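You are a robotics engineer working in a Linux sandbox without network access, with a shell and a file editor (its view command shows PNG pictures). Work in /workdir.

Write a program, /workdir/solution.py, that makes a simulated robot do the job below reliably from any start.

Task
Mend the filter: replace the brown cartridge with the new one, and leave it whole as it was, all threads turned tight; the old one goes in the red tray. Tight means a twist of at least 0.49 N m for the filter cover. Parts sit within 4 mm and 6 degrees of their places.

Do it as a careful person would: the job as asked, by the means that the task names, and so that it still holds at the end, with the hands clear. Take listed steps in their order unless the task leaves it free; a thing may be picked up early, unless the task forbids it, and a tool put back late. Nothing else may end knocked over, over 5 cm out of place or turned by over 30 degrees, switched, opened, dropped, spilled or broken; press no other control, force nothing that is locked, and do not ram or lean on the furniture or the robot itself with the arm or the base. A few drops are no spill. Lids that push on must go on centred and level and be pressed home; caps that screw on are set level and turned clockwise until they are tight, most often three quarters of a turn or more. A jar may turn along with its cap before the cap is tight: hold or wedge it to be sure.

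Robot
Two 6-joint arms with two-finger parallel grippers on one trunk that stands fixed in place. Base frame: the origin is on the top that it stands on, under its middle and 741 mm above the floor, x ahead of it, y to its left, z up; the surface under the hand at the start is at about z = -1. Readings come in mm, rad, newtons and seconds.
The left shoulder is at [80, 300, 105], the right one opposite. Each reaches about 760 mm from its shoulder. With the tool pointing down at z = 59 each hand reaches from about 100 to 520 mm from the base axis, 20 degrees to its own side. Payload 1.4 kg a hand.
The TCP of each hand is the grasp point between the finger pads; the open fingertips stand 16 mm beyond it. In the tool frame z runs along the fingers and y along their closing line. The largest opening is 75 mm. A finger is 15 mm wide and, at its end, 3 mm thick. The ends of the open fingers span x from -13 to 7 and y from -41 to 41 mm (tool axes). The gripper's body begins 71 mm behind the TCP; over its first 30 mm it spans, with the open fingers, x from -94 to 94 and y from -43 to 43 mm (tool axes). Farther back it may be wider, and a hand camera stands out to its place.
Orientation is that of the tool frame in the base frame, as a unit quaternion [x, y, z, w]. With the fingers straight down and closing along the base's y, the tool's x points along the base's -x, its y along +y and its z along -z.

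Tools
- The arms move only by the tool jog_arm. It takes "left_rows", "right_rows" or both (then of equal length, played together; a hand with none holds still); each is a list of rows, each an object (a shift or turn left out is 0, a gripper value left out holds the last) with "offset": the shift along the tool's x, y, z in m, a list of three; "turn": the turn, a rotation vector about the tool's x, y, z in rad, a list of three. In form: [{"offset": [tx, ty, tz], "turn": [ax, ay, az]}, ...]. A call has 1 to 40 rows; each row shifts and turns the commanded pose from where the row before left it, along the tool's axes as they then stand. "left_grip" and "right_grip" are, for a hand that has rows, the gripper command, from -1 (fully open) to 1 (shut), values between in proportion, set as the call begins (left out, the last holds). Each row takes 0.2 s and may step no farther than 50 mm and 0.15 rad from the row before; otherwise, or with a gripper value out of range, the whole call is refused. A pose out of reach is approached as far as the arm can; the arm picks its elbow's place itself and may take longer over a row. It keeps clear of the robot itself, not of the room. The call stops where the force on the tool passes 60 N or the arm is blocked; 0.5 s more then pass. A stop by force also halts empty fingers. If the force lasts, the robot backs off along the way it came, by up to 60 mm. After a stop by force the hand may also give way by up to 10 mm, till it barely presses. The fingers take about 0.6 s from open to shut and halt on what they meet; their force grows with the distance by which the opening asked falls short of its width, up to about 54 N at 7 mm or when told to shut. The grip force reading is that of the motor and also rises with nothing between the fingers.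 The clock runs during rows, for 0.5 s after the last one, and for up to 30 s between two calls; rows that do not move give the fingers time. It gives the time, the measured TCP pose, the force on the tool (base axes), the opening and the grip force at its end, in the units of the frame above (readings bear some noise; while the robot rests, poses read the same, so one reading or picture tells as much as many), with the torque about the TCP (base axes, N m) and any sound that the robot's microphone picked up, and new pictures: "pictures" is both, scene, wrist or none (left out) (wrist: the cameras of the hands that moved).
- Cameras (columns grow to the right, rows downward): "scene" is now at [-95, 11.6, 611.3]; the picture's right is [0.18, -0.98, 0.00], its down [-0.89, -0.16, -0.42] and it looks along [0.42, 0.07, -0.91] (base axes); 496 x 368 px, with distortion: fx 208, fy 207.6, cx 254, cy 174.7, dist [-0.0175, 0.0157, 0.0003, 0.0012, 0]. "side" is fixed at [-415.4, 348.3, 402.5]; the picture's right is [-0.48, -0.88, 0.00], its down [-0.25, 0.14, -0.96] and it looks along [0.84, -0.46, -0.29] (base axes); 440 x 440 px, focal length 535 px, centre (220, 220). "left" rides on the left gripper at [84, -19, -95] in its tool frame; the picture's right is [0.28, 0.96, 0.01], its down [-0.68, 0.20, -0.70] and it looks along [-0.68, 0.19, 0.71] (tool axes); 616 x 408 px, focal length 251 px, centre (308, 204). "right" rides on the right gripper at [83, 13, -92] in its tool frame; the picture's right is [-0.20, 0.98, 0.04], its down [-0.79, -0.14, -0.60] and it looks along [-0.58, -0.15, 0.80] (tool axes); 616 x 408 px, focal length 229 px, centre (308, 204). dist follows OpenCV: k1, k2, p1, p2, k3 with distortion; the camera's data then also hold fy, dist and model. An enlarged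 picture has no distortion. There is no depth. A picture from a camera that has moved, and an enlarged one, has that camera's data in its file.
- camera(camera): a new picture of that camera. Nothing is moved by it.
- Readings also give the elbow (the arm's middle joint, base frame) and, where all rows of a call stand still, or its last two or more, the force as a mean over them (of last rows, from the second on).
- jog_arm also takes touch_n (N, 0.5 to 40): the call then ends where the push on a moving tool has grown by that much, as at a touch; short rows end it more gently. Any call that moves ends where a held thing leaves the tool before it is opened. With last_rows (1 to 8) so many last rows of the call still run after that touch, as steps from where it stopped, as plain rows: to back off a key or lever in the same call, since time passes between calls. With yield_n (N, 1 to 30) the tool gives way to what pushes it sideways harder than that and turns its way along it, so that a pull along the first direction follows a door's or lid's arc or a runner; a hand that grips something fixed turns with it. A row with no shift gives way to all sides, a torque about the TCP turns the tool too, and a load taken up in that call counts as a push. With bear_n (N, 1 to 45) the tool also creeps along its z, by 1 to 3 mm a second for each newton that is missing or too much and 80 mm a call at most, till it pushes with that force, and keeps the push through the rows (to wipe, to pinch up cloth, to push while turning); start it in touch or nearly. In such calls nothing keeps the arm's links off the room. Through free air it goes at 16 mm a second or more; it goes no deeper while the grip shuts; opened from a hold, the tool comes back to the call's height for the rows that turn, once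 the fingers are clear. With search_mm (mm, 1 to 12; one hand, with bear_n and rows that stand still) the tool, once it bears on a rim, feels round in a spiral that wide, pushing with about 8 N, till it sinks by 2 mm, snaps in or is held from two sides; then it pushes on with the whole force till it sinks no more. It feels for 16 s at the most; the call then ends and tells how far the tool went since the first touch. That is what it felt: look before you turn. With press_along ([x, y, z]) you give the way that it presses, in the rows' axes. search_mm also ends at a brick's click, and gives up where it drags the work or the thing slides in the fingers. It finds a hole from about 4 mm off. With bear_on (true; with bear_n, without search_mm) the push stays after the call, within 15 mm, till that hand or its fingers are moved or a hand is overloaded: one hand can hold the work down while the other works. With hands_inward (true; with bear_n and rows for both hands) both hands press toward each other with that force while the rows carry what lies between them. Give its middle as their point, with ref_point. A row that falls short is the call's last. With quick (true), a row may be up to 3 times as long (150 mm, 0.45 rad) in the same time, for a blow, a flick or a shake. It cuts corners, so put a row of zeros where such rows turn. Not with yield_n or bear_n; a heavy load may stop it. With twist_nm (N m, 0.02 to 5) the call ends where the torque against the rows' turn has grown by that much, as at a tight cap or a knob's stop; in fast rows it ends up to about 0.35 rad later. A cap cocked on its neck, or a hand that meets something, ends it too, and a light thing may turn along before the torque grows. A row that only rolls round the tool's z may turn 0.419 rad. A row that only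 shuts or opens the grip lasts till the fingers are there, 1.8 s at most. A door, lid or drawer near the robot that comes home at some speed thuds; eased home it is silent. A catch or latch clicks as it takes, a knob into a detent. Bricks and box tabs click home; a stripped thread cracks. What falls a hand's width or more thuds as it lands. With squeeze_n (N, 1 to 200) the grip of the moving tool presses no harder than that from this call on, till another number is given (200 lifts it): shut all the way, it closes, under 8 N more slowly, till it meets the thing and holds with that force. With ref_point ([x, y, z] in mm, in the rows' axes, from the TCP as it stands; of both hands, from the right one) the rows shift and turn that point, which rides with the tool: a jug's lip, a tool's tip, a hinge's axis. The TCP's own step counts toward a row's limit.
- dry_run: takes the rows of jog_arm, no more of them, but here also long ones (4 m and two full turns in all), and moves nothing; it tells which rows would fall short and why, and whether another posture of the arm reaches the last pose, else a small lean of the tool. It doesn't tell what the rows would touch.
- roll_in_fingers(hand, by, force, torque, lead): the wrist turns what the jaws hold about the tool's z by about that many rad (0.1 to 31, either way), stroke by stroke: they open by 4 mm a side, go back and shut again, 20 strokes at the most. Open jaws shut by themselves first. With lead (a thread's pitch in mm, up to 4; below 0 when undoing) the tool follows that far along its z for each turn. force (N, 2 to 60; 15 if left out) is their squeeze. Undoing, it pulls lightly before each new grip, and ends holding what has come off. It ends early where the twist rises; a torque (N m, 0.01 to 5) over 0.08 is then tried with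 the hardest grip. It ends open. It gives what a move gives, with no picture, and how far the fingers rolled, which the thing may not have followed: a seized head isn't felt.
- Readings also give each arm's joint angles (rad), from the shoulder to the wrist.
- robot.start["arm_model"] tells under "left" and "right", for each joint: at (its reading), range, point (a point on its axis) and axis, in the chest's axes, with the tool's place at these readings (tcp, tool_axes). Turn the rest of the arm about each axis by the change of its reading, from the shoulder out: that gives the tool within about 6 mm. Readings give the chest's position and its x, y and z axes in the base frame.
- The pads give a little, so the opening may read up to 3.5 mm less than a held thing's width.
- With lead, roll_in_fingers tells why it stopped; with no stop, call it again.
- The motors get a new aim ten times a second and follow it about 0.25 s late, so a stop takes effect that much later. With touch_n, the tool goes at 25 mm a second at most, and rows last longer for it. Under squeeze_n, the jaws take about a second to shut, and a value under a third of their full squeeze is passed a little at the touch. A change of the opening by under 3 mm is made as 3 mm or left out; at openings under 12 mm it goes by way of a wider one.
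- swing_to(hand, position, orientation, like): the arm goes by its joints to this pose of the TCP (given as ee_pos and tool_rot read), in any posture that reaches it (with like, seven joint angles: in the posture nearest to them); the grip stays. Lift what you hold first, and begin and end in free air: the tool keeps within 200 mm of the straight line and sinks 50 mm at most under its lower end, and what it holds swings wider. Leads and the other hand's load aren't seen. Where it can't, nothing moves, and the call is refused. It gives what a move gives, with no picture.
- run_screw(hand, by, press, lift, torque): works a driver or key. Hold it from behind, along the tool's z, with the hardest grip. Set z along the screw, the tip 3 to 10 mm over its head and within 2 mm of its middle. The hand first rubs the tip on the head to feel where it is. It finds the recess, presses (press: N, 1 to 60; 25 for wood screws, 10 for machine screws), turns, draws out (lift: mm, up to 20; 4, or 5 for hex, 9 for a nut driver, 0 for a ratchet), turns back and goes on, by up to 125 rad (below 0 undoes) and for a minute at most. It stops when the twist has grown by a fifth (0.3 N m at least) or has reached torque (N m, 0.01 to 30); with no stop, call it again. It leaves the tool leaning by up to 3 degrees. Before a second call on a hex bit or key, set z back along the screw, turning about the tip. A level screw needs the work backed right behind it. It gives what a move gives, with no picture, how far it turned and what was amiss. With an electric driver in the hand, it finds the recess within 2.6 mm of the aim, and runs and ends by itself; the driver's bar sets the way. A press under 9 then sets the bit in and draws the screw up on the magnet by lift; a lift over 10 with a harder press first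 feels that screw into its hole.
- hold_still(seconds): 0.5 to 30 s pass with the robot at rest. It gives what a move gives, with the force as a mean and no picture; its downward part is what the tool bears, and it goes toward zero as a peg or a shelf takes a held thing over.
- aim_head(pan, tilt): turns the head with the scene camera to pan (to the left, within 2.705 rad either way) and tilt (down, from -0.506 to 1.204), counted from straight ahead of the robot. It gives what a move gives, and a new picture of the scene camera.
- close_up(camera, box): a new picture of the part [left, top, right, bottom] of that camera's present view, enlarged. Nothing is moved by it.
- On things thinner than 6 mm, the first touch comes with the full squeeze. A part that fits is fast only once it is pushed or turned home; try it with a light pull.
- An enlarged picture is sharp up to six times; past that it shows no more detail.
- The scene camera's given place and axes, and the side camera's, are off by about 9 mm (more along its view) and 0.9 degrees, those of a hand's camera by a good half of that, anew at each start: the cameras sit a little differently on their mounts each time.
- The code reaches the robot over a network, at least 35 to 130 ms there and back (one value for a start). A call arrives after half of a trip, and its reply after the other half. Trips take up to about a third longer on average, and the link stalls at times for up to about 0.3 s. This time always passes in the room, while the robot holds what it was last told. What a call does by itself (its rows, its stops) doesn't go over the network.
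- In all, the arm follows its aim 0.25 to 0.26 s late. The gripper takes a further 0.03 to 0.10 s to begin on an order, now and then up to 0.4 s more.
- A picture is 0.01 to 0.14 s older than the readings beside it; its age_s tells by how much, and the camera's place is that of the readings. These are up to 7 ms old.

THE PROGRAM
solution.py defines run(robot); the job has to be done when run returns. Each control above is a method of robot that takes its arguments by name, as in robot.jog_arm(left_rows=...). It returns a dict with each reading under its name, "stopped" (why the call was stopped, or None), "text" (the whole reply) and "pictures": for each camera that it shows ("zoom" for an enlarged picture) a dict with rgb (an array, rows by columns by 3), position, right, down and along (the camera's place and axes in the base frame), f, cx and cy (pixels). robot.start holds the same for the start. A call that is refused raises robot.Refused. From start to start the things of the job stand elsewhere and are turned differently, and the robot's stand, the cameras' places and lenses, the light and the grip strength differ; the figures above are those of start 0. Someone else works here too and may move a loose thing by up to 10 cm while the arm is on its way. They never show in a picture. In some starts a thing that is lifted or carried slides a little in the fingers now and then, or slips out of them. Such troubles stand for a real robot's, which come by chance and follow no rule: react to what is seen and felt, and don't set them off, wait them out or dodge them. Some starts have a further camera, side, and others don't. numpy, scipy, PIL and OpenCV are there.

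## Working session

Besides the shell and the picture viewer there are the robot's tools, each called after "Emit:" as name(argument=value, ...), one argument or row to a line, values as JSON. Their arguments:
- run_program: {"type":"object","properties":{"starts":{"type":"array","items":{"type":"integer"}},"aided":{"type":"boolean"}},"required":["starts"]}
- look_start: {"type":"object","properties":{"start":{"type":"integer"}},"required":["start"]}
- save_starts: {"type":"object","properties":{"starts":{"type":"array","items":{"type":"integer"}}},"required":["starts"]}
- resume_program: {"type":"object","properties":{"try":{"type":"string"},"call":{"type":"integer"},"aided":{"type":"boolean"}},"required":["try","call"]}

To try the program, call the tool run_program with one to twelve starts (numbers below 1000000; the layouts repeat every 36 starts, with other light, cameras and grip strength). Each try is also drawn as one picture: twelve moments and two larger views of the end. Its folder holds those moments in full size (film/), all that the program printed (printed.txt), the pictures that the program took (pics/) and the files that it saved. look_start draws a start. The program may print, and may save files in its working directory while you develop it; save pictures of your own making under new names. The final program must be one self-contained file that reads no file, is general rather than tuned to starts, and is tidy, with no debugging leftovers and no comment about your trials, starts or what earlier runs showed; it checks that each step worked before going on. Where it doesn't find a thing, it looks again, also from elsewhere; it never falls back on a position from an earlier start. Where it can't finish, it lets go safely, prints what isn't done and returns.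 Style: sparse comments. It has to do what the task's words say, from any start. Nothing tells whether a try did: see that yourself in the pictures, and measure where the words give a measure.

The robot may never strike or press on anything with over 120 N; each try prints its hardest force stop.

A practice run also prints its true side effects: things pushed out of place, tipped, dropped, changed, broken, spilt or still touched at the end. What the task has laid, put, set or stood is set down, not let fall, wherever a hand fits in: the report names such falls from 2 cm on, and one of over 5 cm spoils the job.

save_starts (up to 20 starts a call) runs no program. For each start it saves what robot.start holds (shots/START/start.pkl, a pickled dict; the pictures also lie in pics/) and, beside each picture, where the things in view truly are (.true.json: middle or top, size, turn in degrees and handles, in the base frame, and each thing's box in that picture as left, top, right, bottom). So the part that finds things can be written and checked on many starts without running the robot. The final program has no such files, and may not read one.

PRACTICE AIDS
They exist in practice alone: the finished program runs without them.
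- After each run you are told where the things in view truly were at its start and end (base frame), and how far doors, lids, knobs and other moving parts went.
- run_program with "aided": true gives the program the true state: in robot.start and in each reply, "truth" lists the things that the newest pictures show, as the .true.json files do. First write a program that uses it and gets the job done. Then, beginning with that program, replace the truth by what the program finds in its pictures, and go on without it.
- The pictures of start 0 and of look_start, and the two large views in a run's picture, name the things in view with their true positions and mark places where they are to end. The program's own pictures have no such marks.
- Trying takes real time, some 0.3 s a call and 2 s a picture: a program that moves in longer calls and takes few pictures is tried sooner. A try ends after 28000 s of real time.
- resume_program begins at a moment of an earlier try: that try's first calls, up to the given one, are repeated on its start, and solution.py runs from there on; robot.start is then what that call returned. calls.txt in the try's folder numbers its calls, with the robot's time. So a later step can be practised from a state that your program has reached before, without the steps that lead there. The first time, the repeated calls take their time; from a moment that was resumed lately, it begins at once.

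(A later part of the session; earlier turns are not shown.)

```bash
cd /workdir && wc -l src/*.py && ls tools tmp | head -80
```

```text
  159 src/a_geometry.py
  315 src/b_vision.py
  160 src/c_parts.py
   62 src/d_survey.py
  208 src/e_arm.py
  275 src/f_world.py
  595 src/g_job.py
 1774 total
tmp:
D.pkl
G.pkl
a.png
a.py
b.png
c1.py
e1.py
e2.py
e3.py
e4.py
e5.py
e6.py
e7.py
f1.pkl
f1.py
f2.py
f3.py
g1.py
g2.py
g3.py
h1.py
h2.py
inj.py
inj2.py
k1.py
k2.py
k3.py
p1.py
p2.py
p3.py
s1.py
stop.py
t1.py
v1.py
v2.py
v3.py
v4.pkl
v4.py
v5.py
xarm.py
y1.py

tools:
build.py
cases.py
dev.py
ed.py
geom.py
hooks.py
lg.sh
mont.py
offline.py
pic.py
snug.py
tr.sh
truth.py
xbuild.py
```

```bash
cd /workdir && cat src/g_job.py
```

```text
# ---------------------------------------------------------------- the job

def backed(tool):
    return tool.shifted(25 * UP - 45 * tool.axis)


def opening(width):
    return min(width + 32, Arm.OPEN)


class Place:
    """Where a part goes: at a height on its host, or on the bare table. It comes in from entry mm above."""

    def __init__(self, host, height, entry, pushes=()):
        self.host, self.height, self.entry, self.pushes = host, height, entry, pushes
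        self.leeway = 6 if pushes else 16

    @property
    def point(self):
        return self.host.pose(self.height * UP)


class Job:
    FIRST_TURN = -35 * DEG
    TIGHT_NM = 1.2

    def __init__(self, robot):
        world = self.world = World(robot)
        self.aside = Place(None, 0, 20)
        self.homes = {world.old: Place(world.tray, TRAY_FLOOR, 45), world.new: Place(world.base, CARTRIDGE_SEAT, 36, [3]),
                      world.plug: Place(world.new, PLUG_SEAT, 20, [12, 24, 4]), world.cover: Place(world.base, COVER_LOOSE, 130, [4])}
        self.surveyed = self.reviewed = self.tight = self.cocked = False

    def park(self, *arms):
        for arm in arms or self.world.arms:
            self.world.travel(arm, arm.rest)

    def in_filter(self, part):
        return not part.lost and norm((part.spot - self.world.base.pose.p)[:2]) < 45

    def at_home(self, part):
        if part.lost or self.world.holder(part):
            return False
        miss = part.centre - self.homes[part].point - part.middle
        if part is self.world.old:
            return norm(miss[:2]) < 55 and miss[2] < 10
        return norm(miss[:2]) < 9 and abs(miss[2]) < 7 and np.sin(part.pose.tilt) < 0.2

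    # -------- looking

    def look_round(self, found):
        if found():
            return True
        for pan in (-0.45, 0.45):
            self.world.turn_head(pan)
            if seen := found():
                break
        self.world.turn_head(0.0)
        return seen

    def seats(self, part):
        """Poses in which a part may have come to rest in its place, or leaning in the filter."""
        base = self.world.base.pose
        tilt, azimuth = np.vstack([[0, 0], grid(np.array([7, 15, 23, 31]) * DEG, np.arange(0, 360, 15) * DEG)]).T
        leaning = base.raised(part.seat).turned(tilt[:, None] * about(UP, azimuth)[..., 0], base(12 * UP)).raised(20 * tilt)
        return [Pose(self.homes[part].point), *leaning]

    def locate(self, thing):
        """Looks with the head, then with each free hand's camera from above the table."""
        world = self.world
        hints = self.seats(thing) if self.surveyed and thing in self.homes else []
        if self.look_round(lambda: world.find(thing, hints=hints)):
            return True
        for arm in (arm for arm in world.arms if not arm.load and thing is not world.leaflet):
            for turn in np.array([0, -35, -70, 35]) * DEG * np.sign(arm.foot[1]):
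                posture = arm.chain.inverse(Pose(arm.foot * [1, 1, 0] + about(UP, turn) @ [300, 0, 260], aim(turn, 42 * DEG)))
                if thing.lost and np.isfinite(world.strain(arm, posture[None], room=35)[0]):
                    world.travel(arm, posture)
                    any(world.find(thing, camera, hints) for camera in (arm.hand, "scene"))
            self.park(arm)
        return not thing.lost

    def take_stock(self):
        world = self.world
        world.turn_head(0.0)
        for arm in world.arms:
            world.register_fingers(arm, world.photo(arm.hand))
            if arm.pose.p[2] < 160:
                arm.move(Pose(arm.pose.p + 38 * UP, aim(0.0, 15 * DEG)))
        if world.base.lost and not self.look_round(world.find_filter):
            raise Trouble("the filter is nowhere to be seen")
        for thing in (world.leaflet, world.tray, world.new):
            world.find(thing)
        self.park()
        for thing in (world.leaflet, world.tray, world.new):
            thing.pose = None
            if not self.locate(thing) and thing is not world.leaflet:
                raise Trouble(f"the {thing.name} is nowhere to be seen")
        for arm in world.arms:
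            self.calibrate(arm)
        world.register(world.close_up(world.base.pose(90 * UP), 120))
        self.surveyed = self.reviewed = True

    def calibrate(self, arm):
        world, good = self.world, 0
        arm.resync()
        for swing in np.array([0, 30, -30]) * DEG:
            postures = (world.viewpoint(arm, world.base.pose.p, 195, swing, room) for room in ((20,) if good else (40, 32, 24)))
            posture = next((posture for posture in postures if posture is not None), None)
            if posture is not None:
                world.travel(arm, posture)
                view = world.photo(arm.hand)
                world.register_fingers(arm, view)
                good += world.register_whole(view) and world.register(view)
        self.park(arm)
        if not good:
            raise Trouble(f"the {arm.hand} hand's camera does not make out the filter")

    def review(self):
        """Finds every loose thing again, with the arms out of the way."""
        world = self.world
        self.park()
        for thing in (world.leaflet, world.tray, world.cover, world.old, world.new, world.plug):
            if not world.holder(thing) and not self.in_filter(thing) and thing.pose is not None:
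                if not self.locate(thing) and thing not in (world.leaflet, world.old):
                    raise Trouble(f"the {thing.name} is nowhere to be seen")
        world.photo("scene")
        self.reviewed = True

    def sight(self, arm, thing):
        """Measures a standing thing with the hand's camera."""
        world = self.world
        view = world.photo(arm.hand)
        seen = world.register(view)
        if not (thing is world.cover and world.threaded):
            seen = world.match(thing, view, thing.pose, [6, 3, 0.04, 0.1])
            if not seen and thing is world.tray:
                seen = world.match(thing, world.close_up(thing.centre, 150), thing.pose, [6, 1, 0.01, 0.1])
            thing.pose, thing.lost = seen.pose if seen else thing.pose, not seen
        if not seen:
            raise Trouble(f"the {thing.name} is not where it was")

    # -------- taking hold

    def goal_points(self, arm, part, place):
        return place.point[None] if place.host else self.world.free_spots(arm, part)[:48:4]

    def best_goal(self, arm, part, grip, place, points):
        """The cost and the pose of the part for the easiest way to set it on one of these points."""
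        world, best = self.world, (np.inf, None)
        for rank, point in enumerate(points):
            if best[0] < 6 * rank:
                break
            goals = spins(360, 15).shifted(point)
            tools = ends = goals @ grip.inverse()
            if place is self.homes[world.cover]:
                ends = tools.turned(self.FIRST_TURN * UP, point)
            stages = tools, backed(ends), tools.raised(place.entry + 12)
            cost = sum(world.strain(arm, arm.chain.inverse(poses), Arm.OPEN, world.stack(point) + [part]) for poses in stages)
            best = min(best, (cost.min() + 6 * rank, goals[cost.argmin()]), key=lambda option: option[0])
        return best

    def best_hold(self, part, place, lifted):
        world, options = self.world, []
        sides = Pose([side.p for side, _ in part.sides], [side.R for side, _ in part.sides])
        widths = np.array([width for _, width in part.sides])
        for arm in world.arms:
            points = self.goal_points(arm, part, place)
            for hold in part.holds:
                tools = part.pose @ sides @ hold
                cost = sum(world.strain(arm, arm.chain.inverse(poses), opening(widths.max()), world.stack(part.spot))
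                           for poses in (tools, backed(tools), lifted @ sides @ hold)) + 4 * (widths - widths.min())
                k = cost.argmin()
                if np.isfinite(cost[k]):
                    there = self.best_goal(arm, part, hold.inverse(), place, points)[0]
                    odd = ((np.pi - hold.tilt - part.best_lean) / (5 * DEG)) ** 2
                    options.append((cost[k] + there + odd + 40 * arm.faults, arm, sides[k] @ hold, widths[k]))
        options = [option for option in options if np.isfinite(option[0])]
        return min(options, key=lambda option: option[0])[1:] if options else None

    def grasp(self, arm, part, hold, width):
        world = self.world
        self.park(world.other(arm))
        if abs(arm.width - opening(width)) > 4:
            arm.fingers(opening(width))
        planned = part.pose @ hold
        world.travel(arm, arm.chain.inverse(backed(planned)))
        self.sight(arm, part)
        if norm(planned.step_to(part.pose @ hold)[3:]) > 22 * DEG:
            raise Trouble(f"the {part.name} is not turned as it seemed")
        arm.move((part.pose @ hold).raised(15), pace=20)
        if not (part is world.cover and world.threaded):
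            self.sight(arm, part)
            arm.settle((part.pose @ hold).raised(15), 2.5)
        arm.settle(part.pose @ hold, 1.6 if part is world.plug else 2.5)
        arm.fingers(0, part.squeeze)
        if abs(arm.width - width + 1) > 4:
            raise Trouble(f"the {arm.hand} hand did not get hold of the {part.name}")

    def let_go(self, arm):
        if arm.gripping:
            width = arm.width
            arm.relax()
            if arm.load:
                arm.load.pose, arm.load = arm.pose @ arm.grip, None
                arm.fingers(width + 10)
                arm.move(arm.pose.raised(3), free=False)
            arm.fingers(opening(width))
        for away in (backed(arm.pose), arm.pose.raised(35), arm.pose.shifted(-45 * arm.pose.axis)):
            if arm.reaches(away):
                arm.move(away, pace=20)
                break

    @staticmethod
    def comes_up(arm, pull=18):
        """Pulls on the held part. If it stays, the hand goes back down."""
        start = arm.pose
        arm.move(start.raised(pull), pace=10, free=False)
        if arm.pose.p[2] > start.p[2] + pull / 4:
            return True
        arm.move(start, free=False)
        return False

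    @staticmethod
    def hoist(arm, start, height):
        """Goes straight up till the hand is that far above start."""
        now = arm.pose.p[2] - start.p[2]
        for rise in np.linspace(now, height, max(int(np.ceil((height - now) / 30)), 1) + 1)[1:]:
            arm.move(start.raised(rise), pace=10)

    def lift_clear(self, arm):
        """Looks how the part sits in the fingers, and lifts it on if it hangs too low."""
        world, part = self.world, arm.load
        self.check_grip(arm, world.photo(arm.hand), part.play)
        gap = part.bottom - max([thing.top for thing in world.stack(part.spot)], default=world.table)
        if gap < 10:
            self.hoist(arm, arm.pose, 20 - gap)

    def seated(self, part):
        return Pose(self.world.base.pose(part.seat * UP), part.pose.righted().R)

    def rock_out(self, arm, cartridge):
        """Rocks the held plug from side to side till it lifts aside and the cartridge stays where it stood."""
        world, start, mouth = self.world, arm.pose, (PLUG_SEAT + 10) * UP
        for angle in np.array([13, -16, 19, -22, 25, -25]) * DEG:
            side = np.sign(angle) * start.R[:, 1]
            rocked = start.turned(abs(angle) * np.cross(side, UP), cartridge.pose(mouth) - 22 * side)
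            if not arm.reaches(rocked.shifted(np.outer([0, 1], 18 * side + 12 * UP))):
                continue
            arm.move(rocked, pace=8, free=False)
            arm.move(rocked.shifted(side * dot(side, rocked.p - arm.pose.p)).raised(8), pace=8, free=False)
            arm.move(rocked.shifted(18 * side + 12 * UP), pace=8, free=False)
            fit = world.match(cartridge, world.photo(arm.hand), cartridge.pose, [3, 2, 0.03, 0])
            if fit and dot(side, arm.load.centre - fit.pose(mouth)) > 9:
                arm.move(start.raised(24))
                return
            arm.move(start, pace=8, free=False)
        self.let_go(arm)
        raise Trouble("the guide plug sticks in the cartridge")

    def take(self, part, place):
        world = self.world
        below = [thing for thing in world.stack(part.spot) if thing is not part]
        clear = 25 + max([thing.top for thing in below], default=world.table + 10)
        leans = part is not world.plug and self.in_filter(part) and 5 * DEG < part.pose.tilt < 45 * DEG
        lift = clear - (world.table + part.seat if leans else part.bottom)
        lifted = (self.seated(part) if leans else part.pose).raised(lift)
        choice = self.best_hold(part, place, lifted)
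        if choice is None:
            place, choice = self.aside, self.best_hold(part, self.aside, lifted)
        if choice is None:
            raise Trouble(f"no hand can get at the {part.name}")
        arm, hold, width = choice
        self.grasp(arm, part, hold, width)
        if hold.axis[2] > 0:
            part.pose = part.pose.turned(np.pi * part.pose.R[:, 0], part.centre)
        start, part.origin = arm.pose, part.pose
        arm.load, arm.grip = part, start.inverse() @ part.pose
        cartridges = [thing for thing in below if isinstance(thing, Cartridge)]
        if leans:
            start = self.seated(part) @ arm.grip.inverse()
            arm.move(start.raised(18), pace=8, free=False)
            arm.settle(start.raised(18), 2.5)
        elif part is world.plug and cartridges:
            self.rock_out(arm, cartridges[0])
        elif world.base in below and not self.comes_up(arm, 18 if part is world.cover else 45):
            world.threaded = self.cocked = part is world.cover
            self.let_go(arm)
            raise Trouble(f"the {part.name} does not come up")
        self.hoist(arm, start, lift)
        self.lift_clear(arm)
        return arm, place

    # -------- setting down

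    def check_grip(self, arm, view, doubt):
        part = arm.load
        pivot = arm.grip.inverse().p * UP
        for pitch in (0, 12, -12, 25, -25):
            guess = part.slid(view, arm.pose @ arm.grip.turned([0, pitch * DEG, 0], np.zeros(3)))
            fit = self.world.match(part, view, guess, doubt, pivot)
            if fit:
                part.pose, arm.grip = fit.pose, arm.pose.inverse() @ fit.pose
                break

    def check_collar(self, arm):
        world = self.world
        height = (arm.pose.p[2] - world.table) / 2
        view = world.close_up(world.base.pose(0.9 * height * UP), height + 20)
        world.register(view)
        self.check_grip(arm, view, [2, 0.7, 0.03, 0.02])

    def line_up(self, arm, place, goal):
        """Brings the held part upright over its place, as the cameras see both. Returns the part's goal."""
        world, part, host = self.world, arm.load, place.host
        for _ in range(3):
            view = world.photo(arm.hand)
            world.register(view)
            self.check_grip(arm, view, part.play)
            if host in (world.new, world.tray):
                self.sight(arm, host)
            elif host and part is world.cover:
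                self.check_collar(arm)
            if host:
                if norm(place.point - goal.p) > 25:
                    raise Trouble(f"the {host.name} has been moved")
                goal = Pose(place.point, goal.R)
            miss = part.pose.step_to(goal)
            arm.settle(goal.raised(place.entry) @ arm.grip.inverse())
            if norm(miss[:2]) < 5 and norm(miss[3:5]) < 3 * DEG:
                break
        return goal

    @staticmethod
    def descend(arm, tool, entry):
        """Goes down to just above the seat. False if the part is held up on the way."""
        for height in np.linspace(entry, 12, int(np.ceil((entry - 12) / 22)) + 1)[1:]:
            arm.move(tool.raised(height), pace=10, free=False)
            if arm.pose.p[2] > tool.p[2] + height + 7:
                return False
            arm.settle(tool.raised(height), 2.5)
        return True

    @staticmethod
    def touch_down(arm, tool, place):
        """Goes down till the part rests, and pushes on it. False if it rests too high."""
        for depth in (1.5, 4.5, 8, 12, 16, 20):
            arm.move(tool.raised(-depth), pace=5, free=False)
            if arm.pose.p[2] > tool.p[2] - depth + 2.5:
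                break
        seat = arm.pose
        for push in place.pushes if seat.p[2] < tool.p[2] + place.leeway + 2 else ():
            arm.move(seat, free=False, push=push)
        return arm.pose.p[2] < tool.p[2] + place.leeway

    def engage(self, arm, goal, place):
        """Sets the cover on the neck, feeling round its middle, till the thread holds against a pull."""
        for offset in [(0, 0), (0, 0), (2, 0), (-2, 0), (0, 2), (0, -2), (4, 0), (-4, 0), (2, 3), (-2, -3), (2, -3), (-2, 3)]:
            self.check_collar(arm)
            tool = goal.shifted([*offset, 0]) @ arm.grip.inverse()
            arm.settle(tool.raised(8), 1.2)
            if self.touch_down(arm, tool, place):
                self.turn(arm, self.FIRST_TURN, pace=14, push=place.pushes[-1], twist_nm=0.9)
                if not self.comes_up(arm):
                    self.world.threaded, self.tight = True, False
                    return True
            arm.move(tool.raised(14))
        return False

    def put(self, arm, place):
        world, part = self.world, arm.load
        goal = self.best_goal(arm, part, arm.grip, place, self.goal_points(arm, part, place))[1]
        if goal is None:
            raise Trouble(f"the {arm.hand} hand cannot bring the {part.name} to its place")
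        world.travel(arm, arm.chain.inverse(goal.raised(place.entry + 12) @ arm.grip.inverse()))
        for _ in range(3):
            goal = self.line_up(arm, place, goal)
            tool = goal @ arm.grip.inverse()
            if self.descend(arm, tool, place.entry):
                if self.engage(arm, goal, place) if place is self.homes[world.cover] else self.touch_down(arm, tool, place):
                    self.let_go(arm)
                    part.pose = Pose(goal.p, about(UP, part.pose.yaw))
                    self.sight(arm, part)
                    return
            self.hoist(arm, tool, place.entry + 10)
        raise Trouble(f"the {part.name} does not go down into its place")

    def carry(self, part, place):
        arm = self.world.holder(part)
        if arm is None:
            arm, place = self.take(part, place)
        elif arm.faults > 1:
            place = self.aside
        self.put(arm, place)
        self.reviewed = False

    # -------- the thread

    def best_stroke(self, sense):
        """The arms take turns, each handing over halfway between their headings."""
        world, cover, options = self.world, self.world.cover, []
        axis = cover.pose.p
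        for arm, hold, (side, width) in itertools.product(world.arms, cover.holds, cover.sides):
            heading = arm.heading(axis)
            handover = heading + sense * (sense * (world.other(arm).heading(axis) - heading) % np.pi) / 2
            tool = cover.pose @ side @ hold
            wanted = sense * wrap(handover - bearing(tool.axis))
            if not -10 * DEG < wanted < 150 * DEG:
                continue
            angles = np.linspace(0, max(wanted, 25 * DEG), 9)
            sweep = tool.turned(np.outer(sense * angles, UP), axis)
            cost = sum(world.strain(arm, arm.chain.inverse(poses), opening(width), world.stack(axis), 8) for poses in (sweep, backed(sweep)))
            n = np.isfinite(np.cumsum(cost)).sum()
            if n > 2:
                odd = ((np.pi - hold.tilt - cover.best_lean) / (3 * DEG)) ** 2
                lifts = sense > 0 and arm.slack(arm.chain.inverse(sweep[:n].raised(150))).max() > 0.05
                cost = cost[:n].max() / 2 + odd + 2 * width + 40 * arm.faults - angles[n - 1] / DEG - 20 * lifts
                options.append((cost, arm, side @ hold, width, sense * angles[n - 1]))
        if not options:
            raise Trouble("no hand can turn the cover's handle")
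        return min(options, key=lambda option: option[0])[1:]

    def grip_handle(self, sense):
        self.park()
        arm, hold, width, angle = self.best_stroke(sense)
        self.grasp(arm, self.world.cover, hold, width)
        return arm, angle

    def spun(self, tool, angles):
        return tool.turned(np.multiply.outer(angles, UP), self.world.base.pose.p).raised(PITCH * angles / (2 * np.pi))

    def turn(self, arm, angle, pace=30, **options):
        """Turns the gripped cover. Returns how far it went."""
        cover, before = self.world.cover, arm.pose
        arm.follow(arm.chain.inverse(self.spun(before, np.linspace(0, angle, 13)[1:])), pace, free=False, **options)
        turned = before.step_to(arm.pose)[5]
        cover.pose = self.spun(cover.pose, turned)
        return turned

    def unscrew(self):
        """Turns the cover stroke by stroke, with a pull in each, till it comes off."""
        world, cover = self.world, self.world.cover
        lift, total = self.homes[cover].entry + 12, 0.0
        self.tight = False
        for _ in range(24):
            arm, angle = self.grip_handle(1)
            angles, limit = np.linspace(0, angle, 13)[1:], 1.2 if total > 60 * DEG else 3.0
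            slack = arm.slack(arm.chain.inverse(self.spun(arm.pose, angles).raised(lift)))
            turned = 0.0
            if slack.max() > 0:
                turned = self.turn(arm, angles[np.argmax(np.minimum(slack, 0.2) - 0.05 * np.abs(angles - angle / 2))], twist_nm=limit)
                seat, cover.origin = arm.pose, cover.pose
                arm.load, arm.grip = cover, seat.inverse() @ cover.pose
                if self.comes_up(arm):
                    world.threaded = self.cocked = False
                    self.hoist(arm, seat if arm.reaches(seat.raised(lift)) else self.spun(seat, angles[slack.argmax()] - turned), lift)
                    return
                arm.load = None
            if angle - turned > 8 * DEG:
                turned += self.turn(arm, angle - turned, twist_nm=limit)
            total += turned
            self.let_go(arm)
        raise Trouble("the cover does not come off")

    def snug(self, arm):
        """Turns on in small steps, reading the twist after each. True when it is tight, False when it runs freely."""
        cover, before, width, twist, tight = self.world.cover, arm.pose, arm.width, 0.0, False
        for k in range(1, 25):
            tool = self.spun(before, -1.5 * DEG * k)
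            if tight or k > 2 and twist < 0.35 or not arm.reaches(backed(tool)):
                break
            arm.move(tool, pace=8, free=False)
            twist, pried = arm.reading("torque")[2], arm.width > width + 4
            tight = twist > self.TIGHT_NM * (0.75 if pried else 1)
        cover.pose = self.spun(cover.pose, before.step_to(arm.pose)[5])
        return tight

    def screw_down(self):
        world, total = self.world, 0.0
        for _ in range(20):
            arm, angle = self.grip_handle(-1)
            start = arm.pose
            for _ in range(4):
                left = angle - start.step_to(arm.pose)[5]
                if self.tight or left > -6 * DEG:
                    break
                short = self.turn(arm, left, pace=24, twist_nm=0.6) - left > 6 * DEG
                self.tight = (short or arm.reading("torque")[2] > 0.45) and self.snug(arm)
            total += start.step_to(arm.pose)[5]
            self.let_go(arm)
            if self.tight:
                self.sight(arm, world.cover)
                if total < -4 * np.pi or world.cover.pose.p[2] < world.table + COVER_SHUT + 3:
                    self.reviewed = False
                    return
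                break
        self.tight, self.cocked = False, True
        raise Trouble("the cover does not run down its thread")

    # -------- the order of work

    def next_move(self):
        """The part that has to be moved next and its place, if there is one."""
        world = self.world
        cover, plug, old, new = world.cover, world.plug, world.old, world.new
        if self.in_filter(cover) and (self.cocked or not (self.at_home(new) and self.at_home(plug))):
            return cover, self.aside
        if self.in_filter(plug) and not self.at_home(new):
            return plug, self.aside
        due = [part for part in (old, new, plug) if not self.at_home(part) and not part.lost] + [cover] * (not world.threaded)
        return (due[0], self.homes[due[0]]) if due else (None, None)

    def step(self):
        """Does the next thing that is due. False when nothing is left."""
        world = self.world
        if not self.surveyed:
            self.take_stock()
        if not self.reviewed:
            self.review()
        part, place = self.next_move()
        for arm in world.arms:
            if arm.load and arm.load is not part:
                part, place = arm.load, self.aside
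        if part is world.cover and world.threaded:
            self.unscrew()
        elif part:
            self.carry(part, place)
        elif not self.tight:
            self.screw_down()
        else:
            return False
        return True

    def withdraw(self, arm):
        """Frees an arm after a mishap. It keeps a part that it still carries."""
        world, part = self.world, arm.load
        arm.jog([], still=3)
        if part and not arm.gripping:
            part.pose, part.lost, arm.load = part.origin, not world.threaded or part is not world.cover, None
        if arm.load and not (part is world.cover and world.threaded):
            self.lift_clear(arm)
        elif arm.gripping or any(thing.top > arm.pose.p[2] - 30 for thing in world.stack(arm.pose.p)):
            self.let_go(arm)
        self.park(arm)

    def give_up(self, arm):
        """Sets down what the arm holds, on a free place or else right below, and moves it clear."""
        if arm.load and arm.gripping:
            with contextlib.suppress(Trouble):
                self.withdraw(arm)
                self.put(arm, self.aside)
        with contextlib.suppress(Trouble):
            while arm.load and arm.gripping:
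                height = arm.pose.p[2]
                arm.move(arm.pose.raised(-12), free=False)
                if arm.pose.p[2] > height - 5:
                    self.let_go(arm)
            self.withdraw(arm)

    def left_undone(self):
        world = self.world
        if not self.surveyed:
            return ["the filter has not been opened"]
        steps = [(self.at_home(world.old), "the old cartridge is not in the red tray"),
                 (self.at_home(world.new), "the new cartridge is not in the filter"),
                 (self.at_home(world.plug), "the guide plug is not on the new cartridge"),
                 (self.tight, "the cover is not screwed on tight")]
        return [words for done, words in steps if not done]

    def work(self):
        world, failures = self.world, 0
        for _ in range(36):
            try:
                for arm in world.arms if failures else ():
                    self.withdraw(arm)
                if not self.step():
                    break
                failures = 0
            except Trouble as trouble:
                print(f"Mishap: {trouble}.")
                failures, self.reviewed = failures + 1, False
                if failures > 5:
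                    break
            world.variety = 8.0 * failures
            for arm in world.arms:
                busy = arm.load is not None or norm((arm.joints - arm.rest) * arm.LEVERS) > 40
                arm.faults = arm.faults + busy if failures else 0
        undone = self.left_undone()
        for arm in world.arms if undone else ():
            self.give_up(arm)
        print("Not done: " + "; ".join(undone) + "." if undone else "The filter is mended.")


def run(robot):
    Job(robot).work()
```

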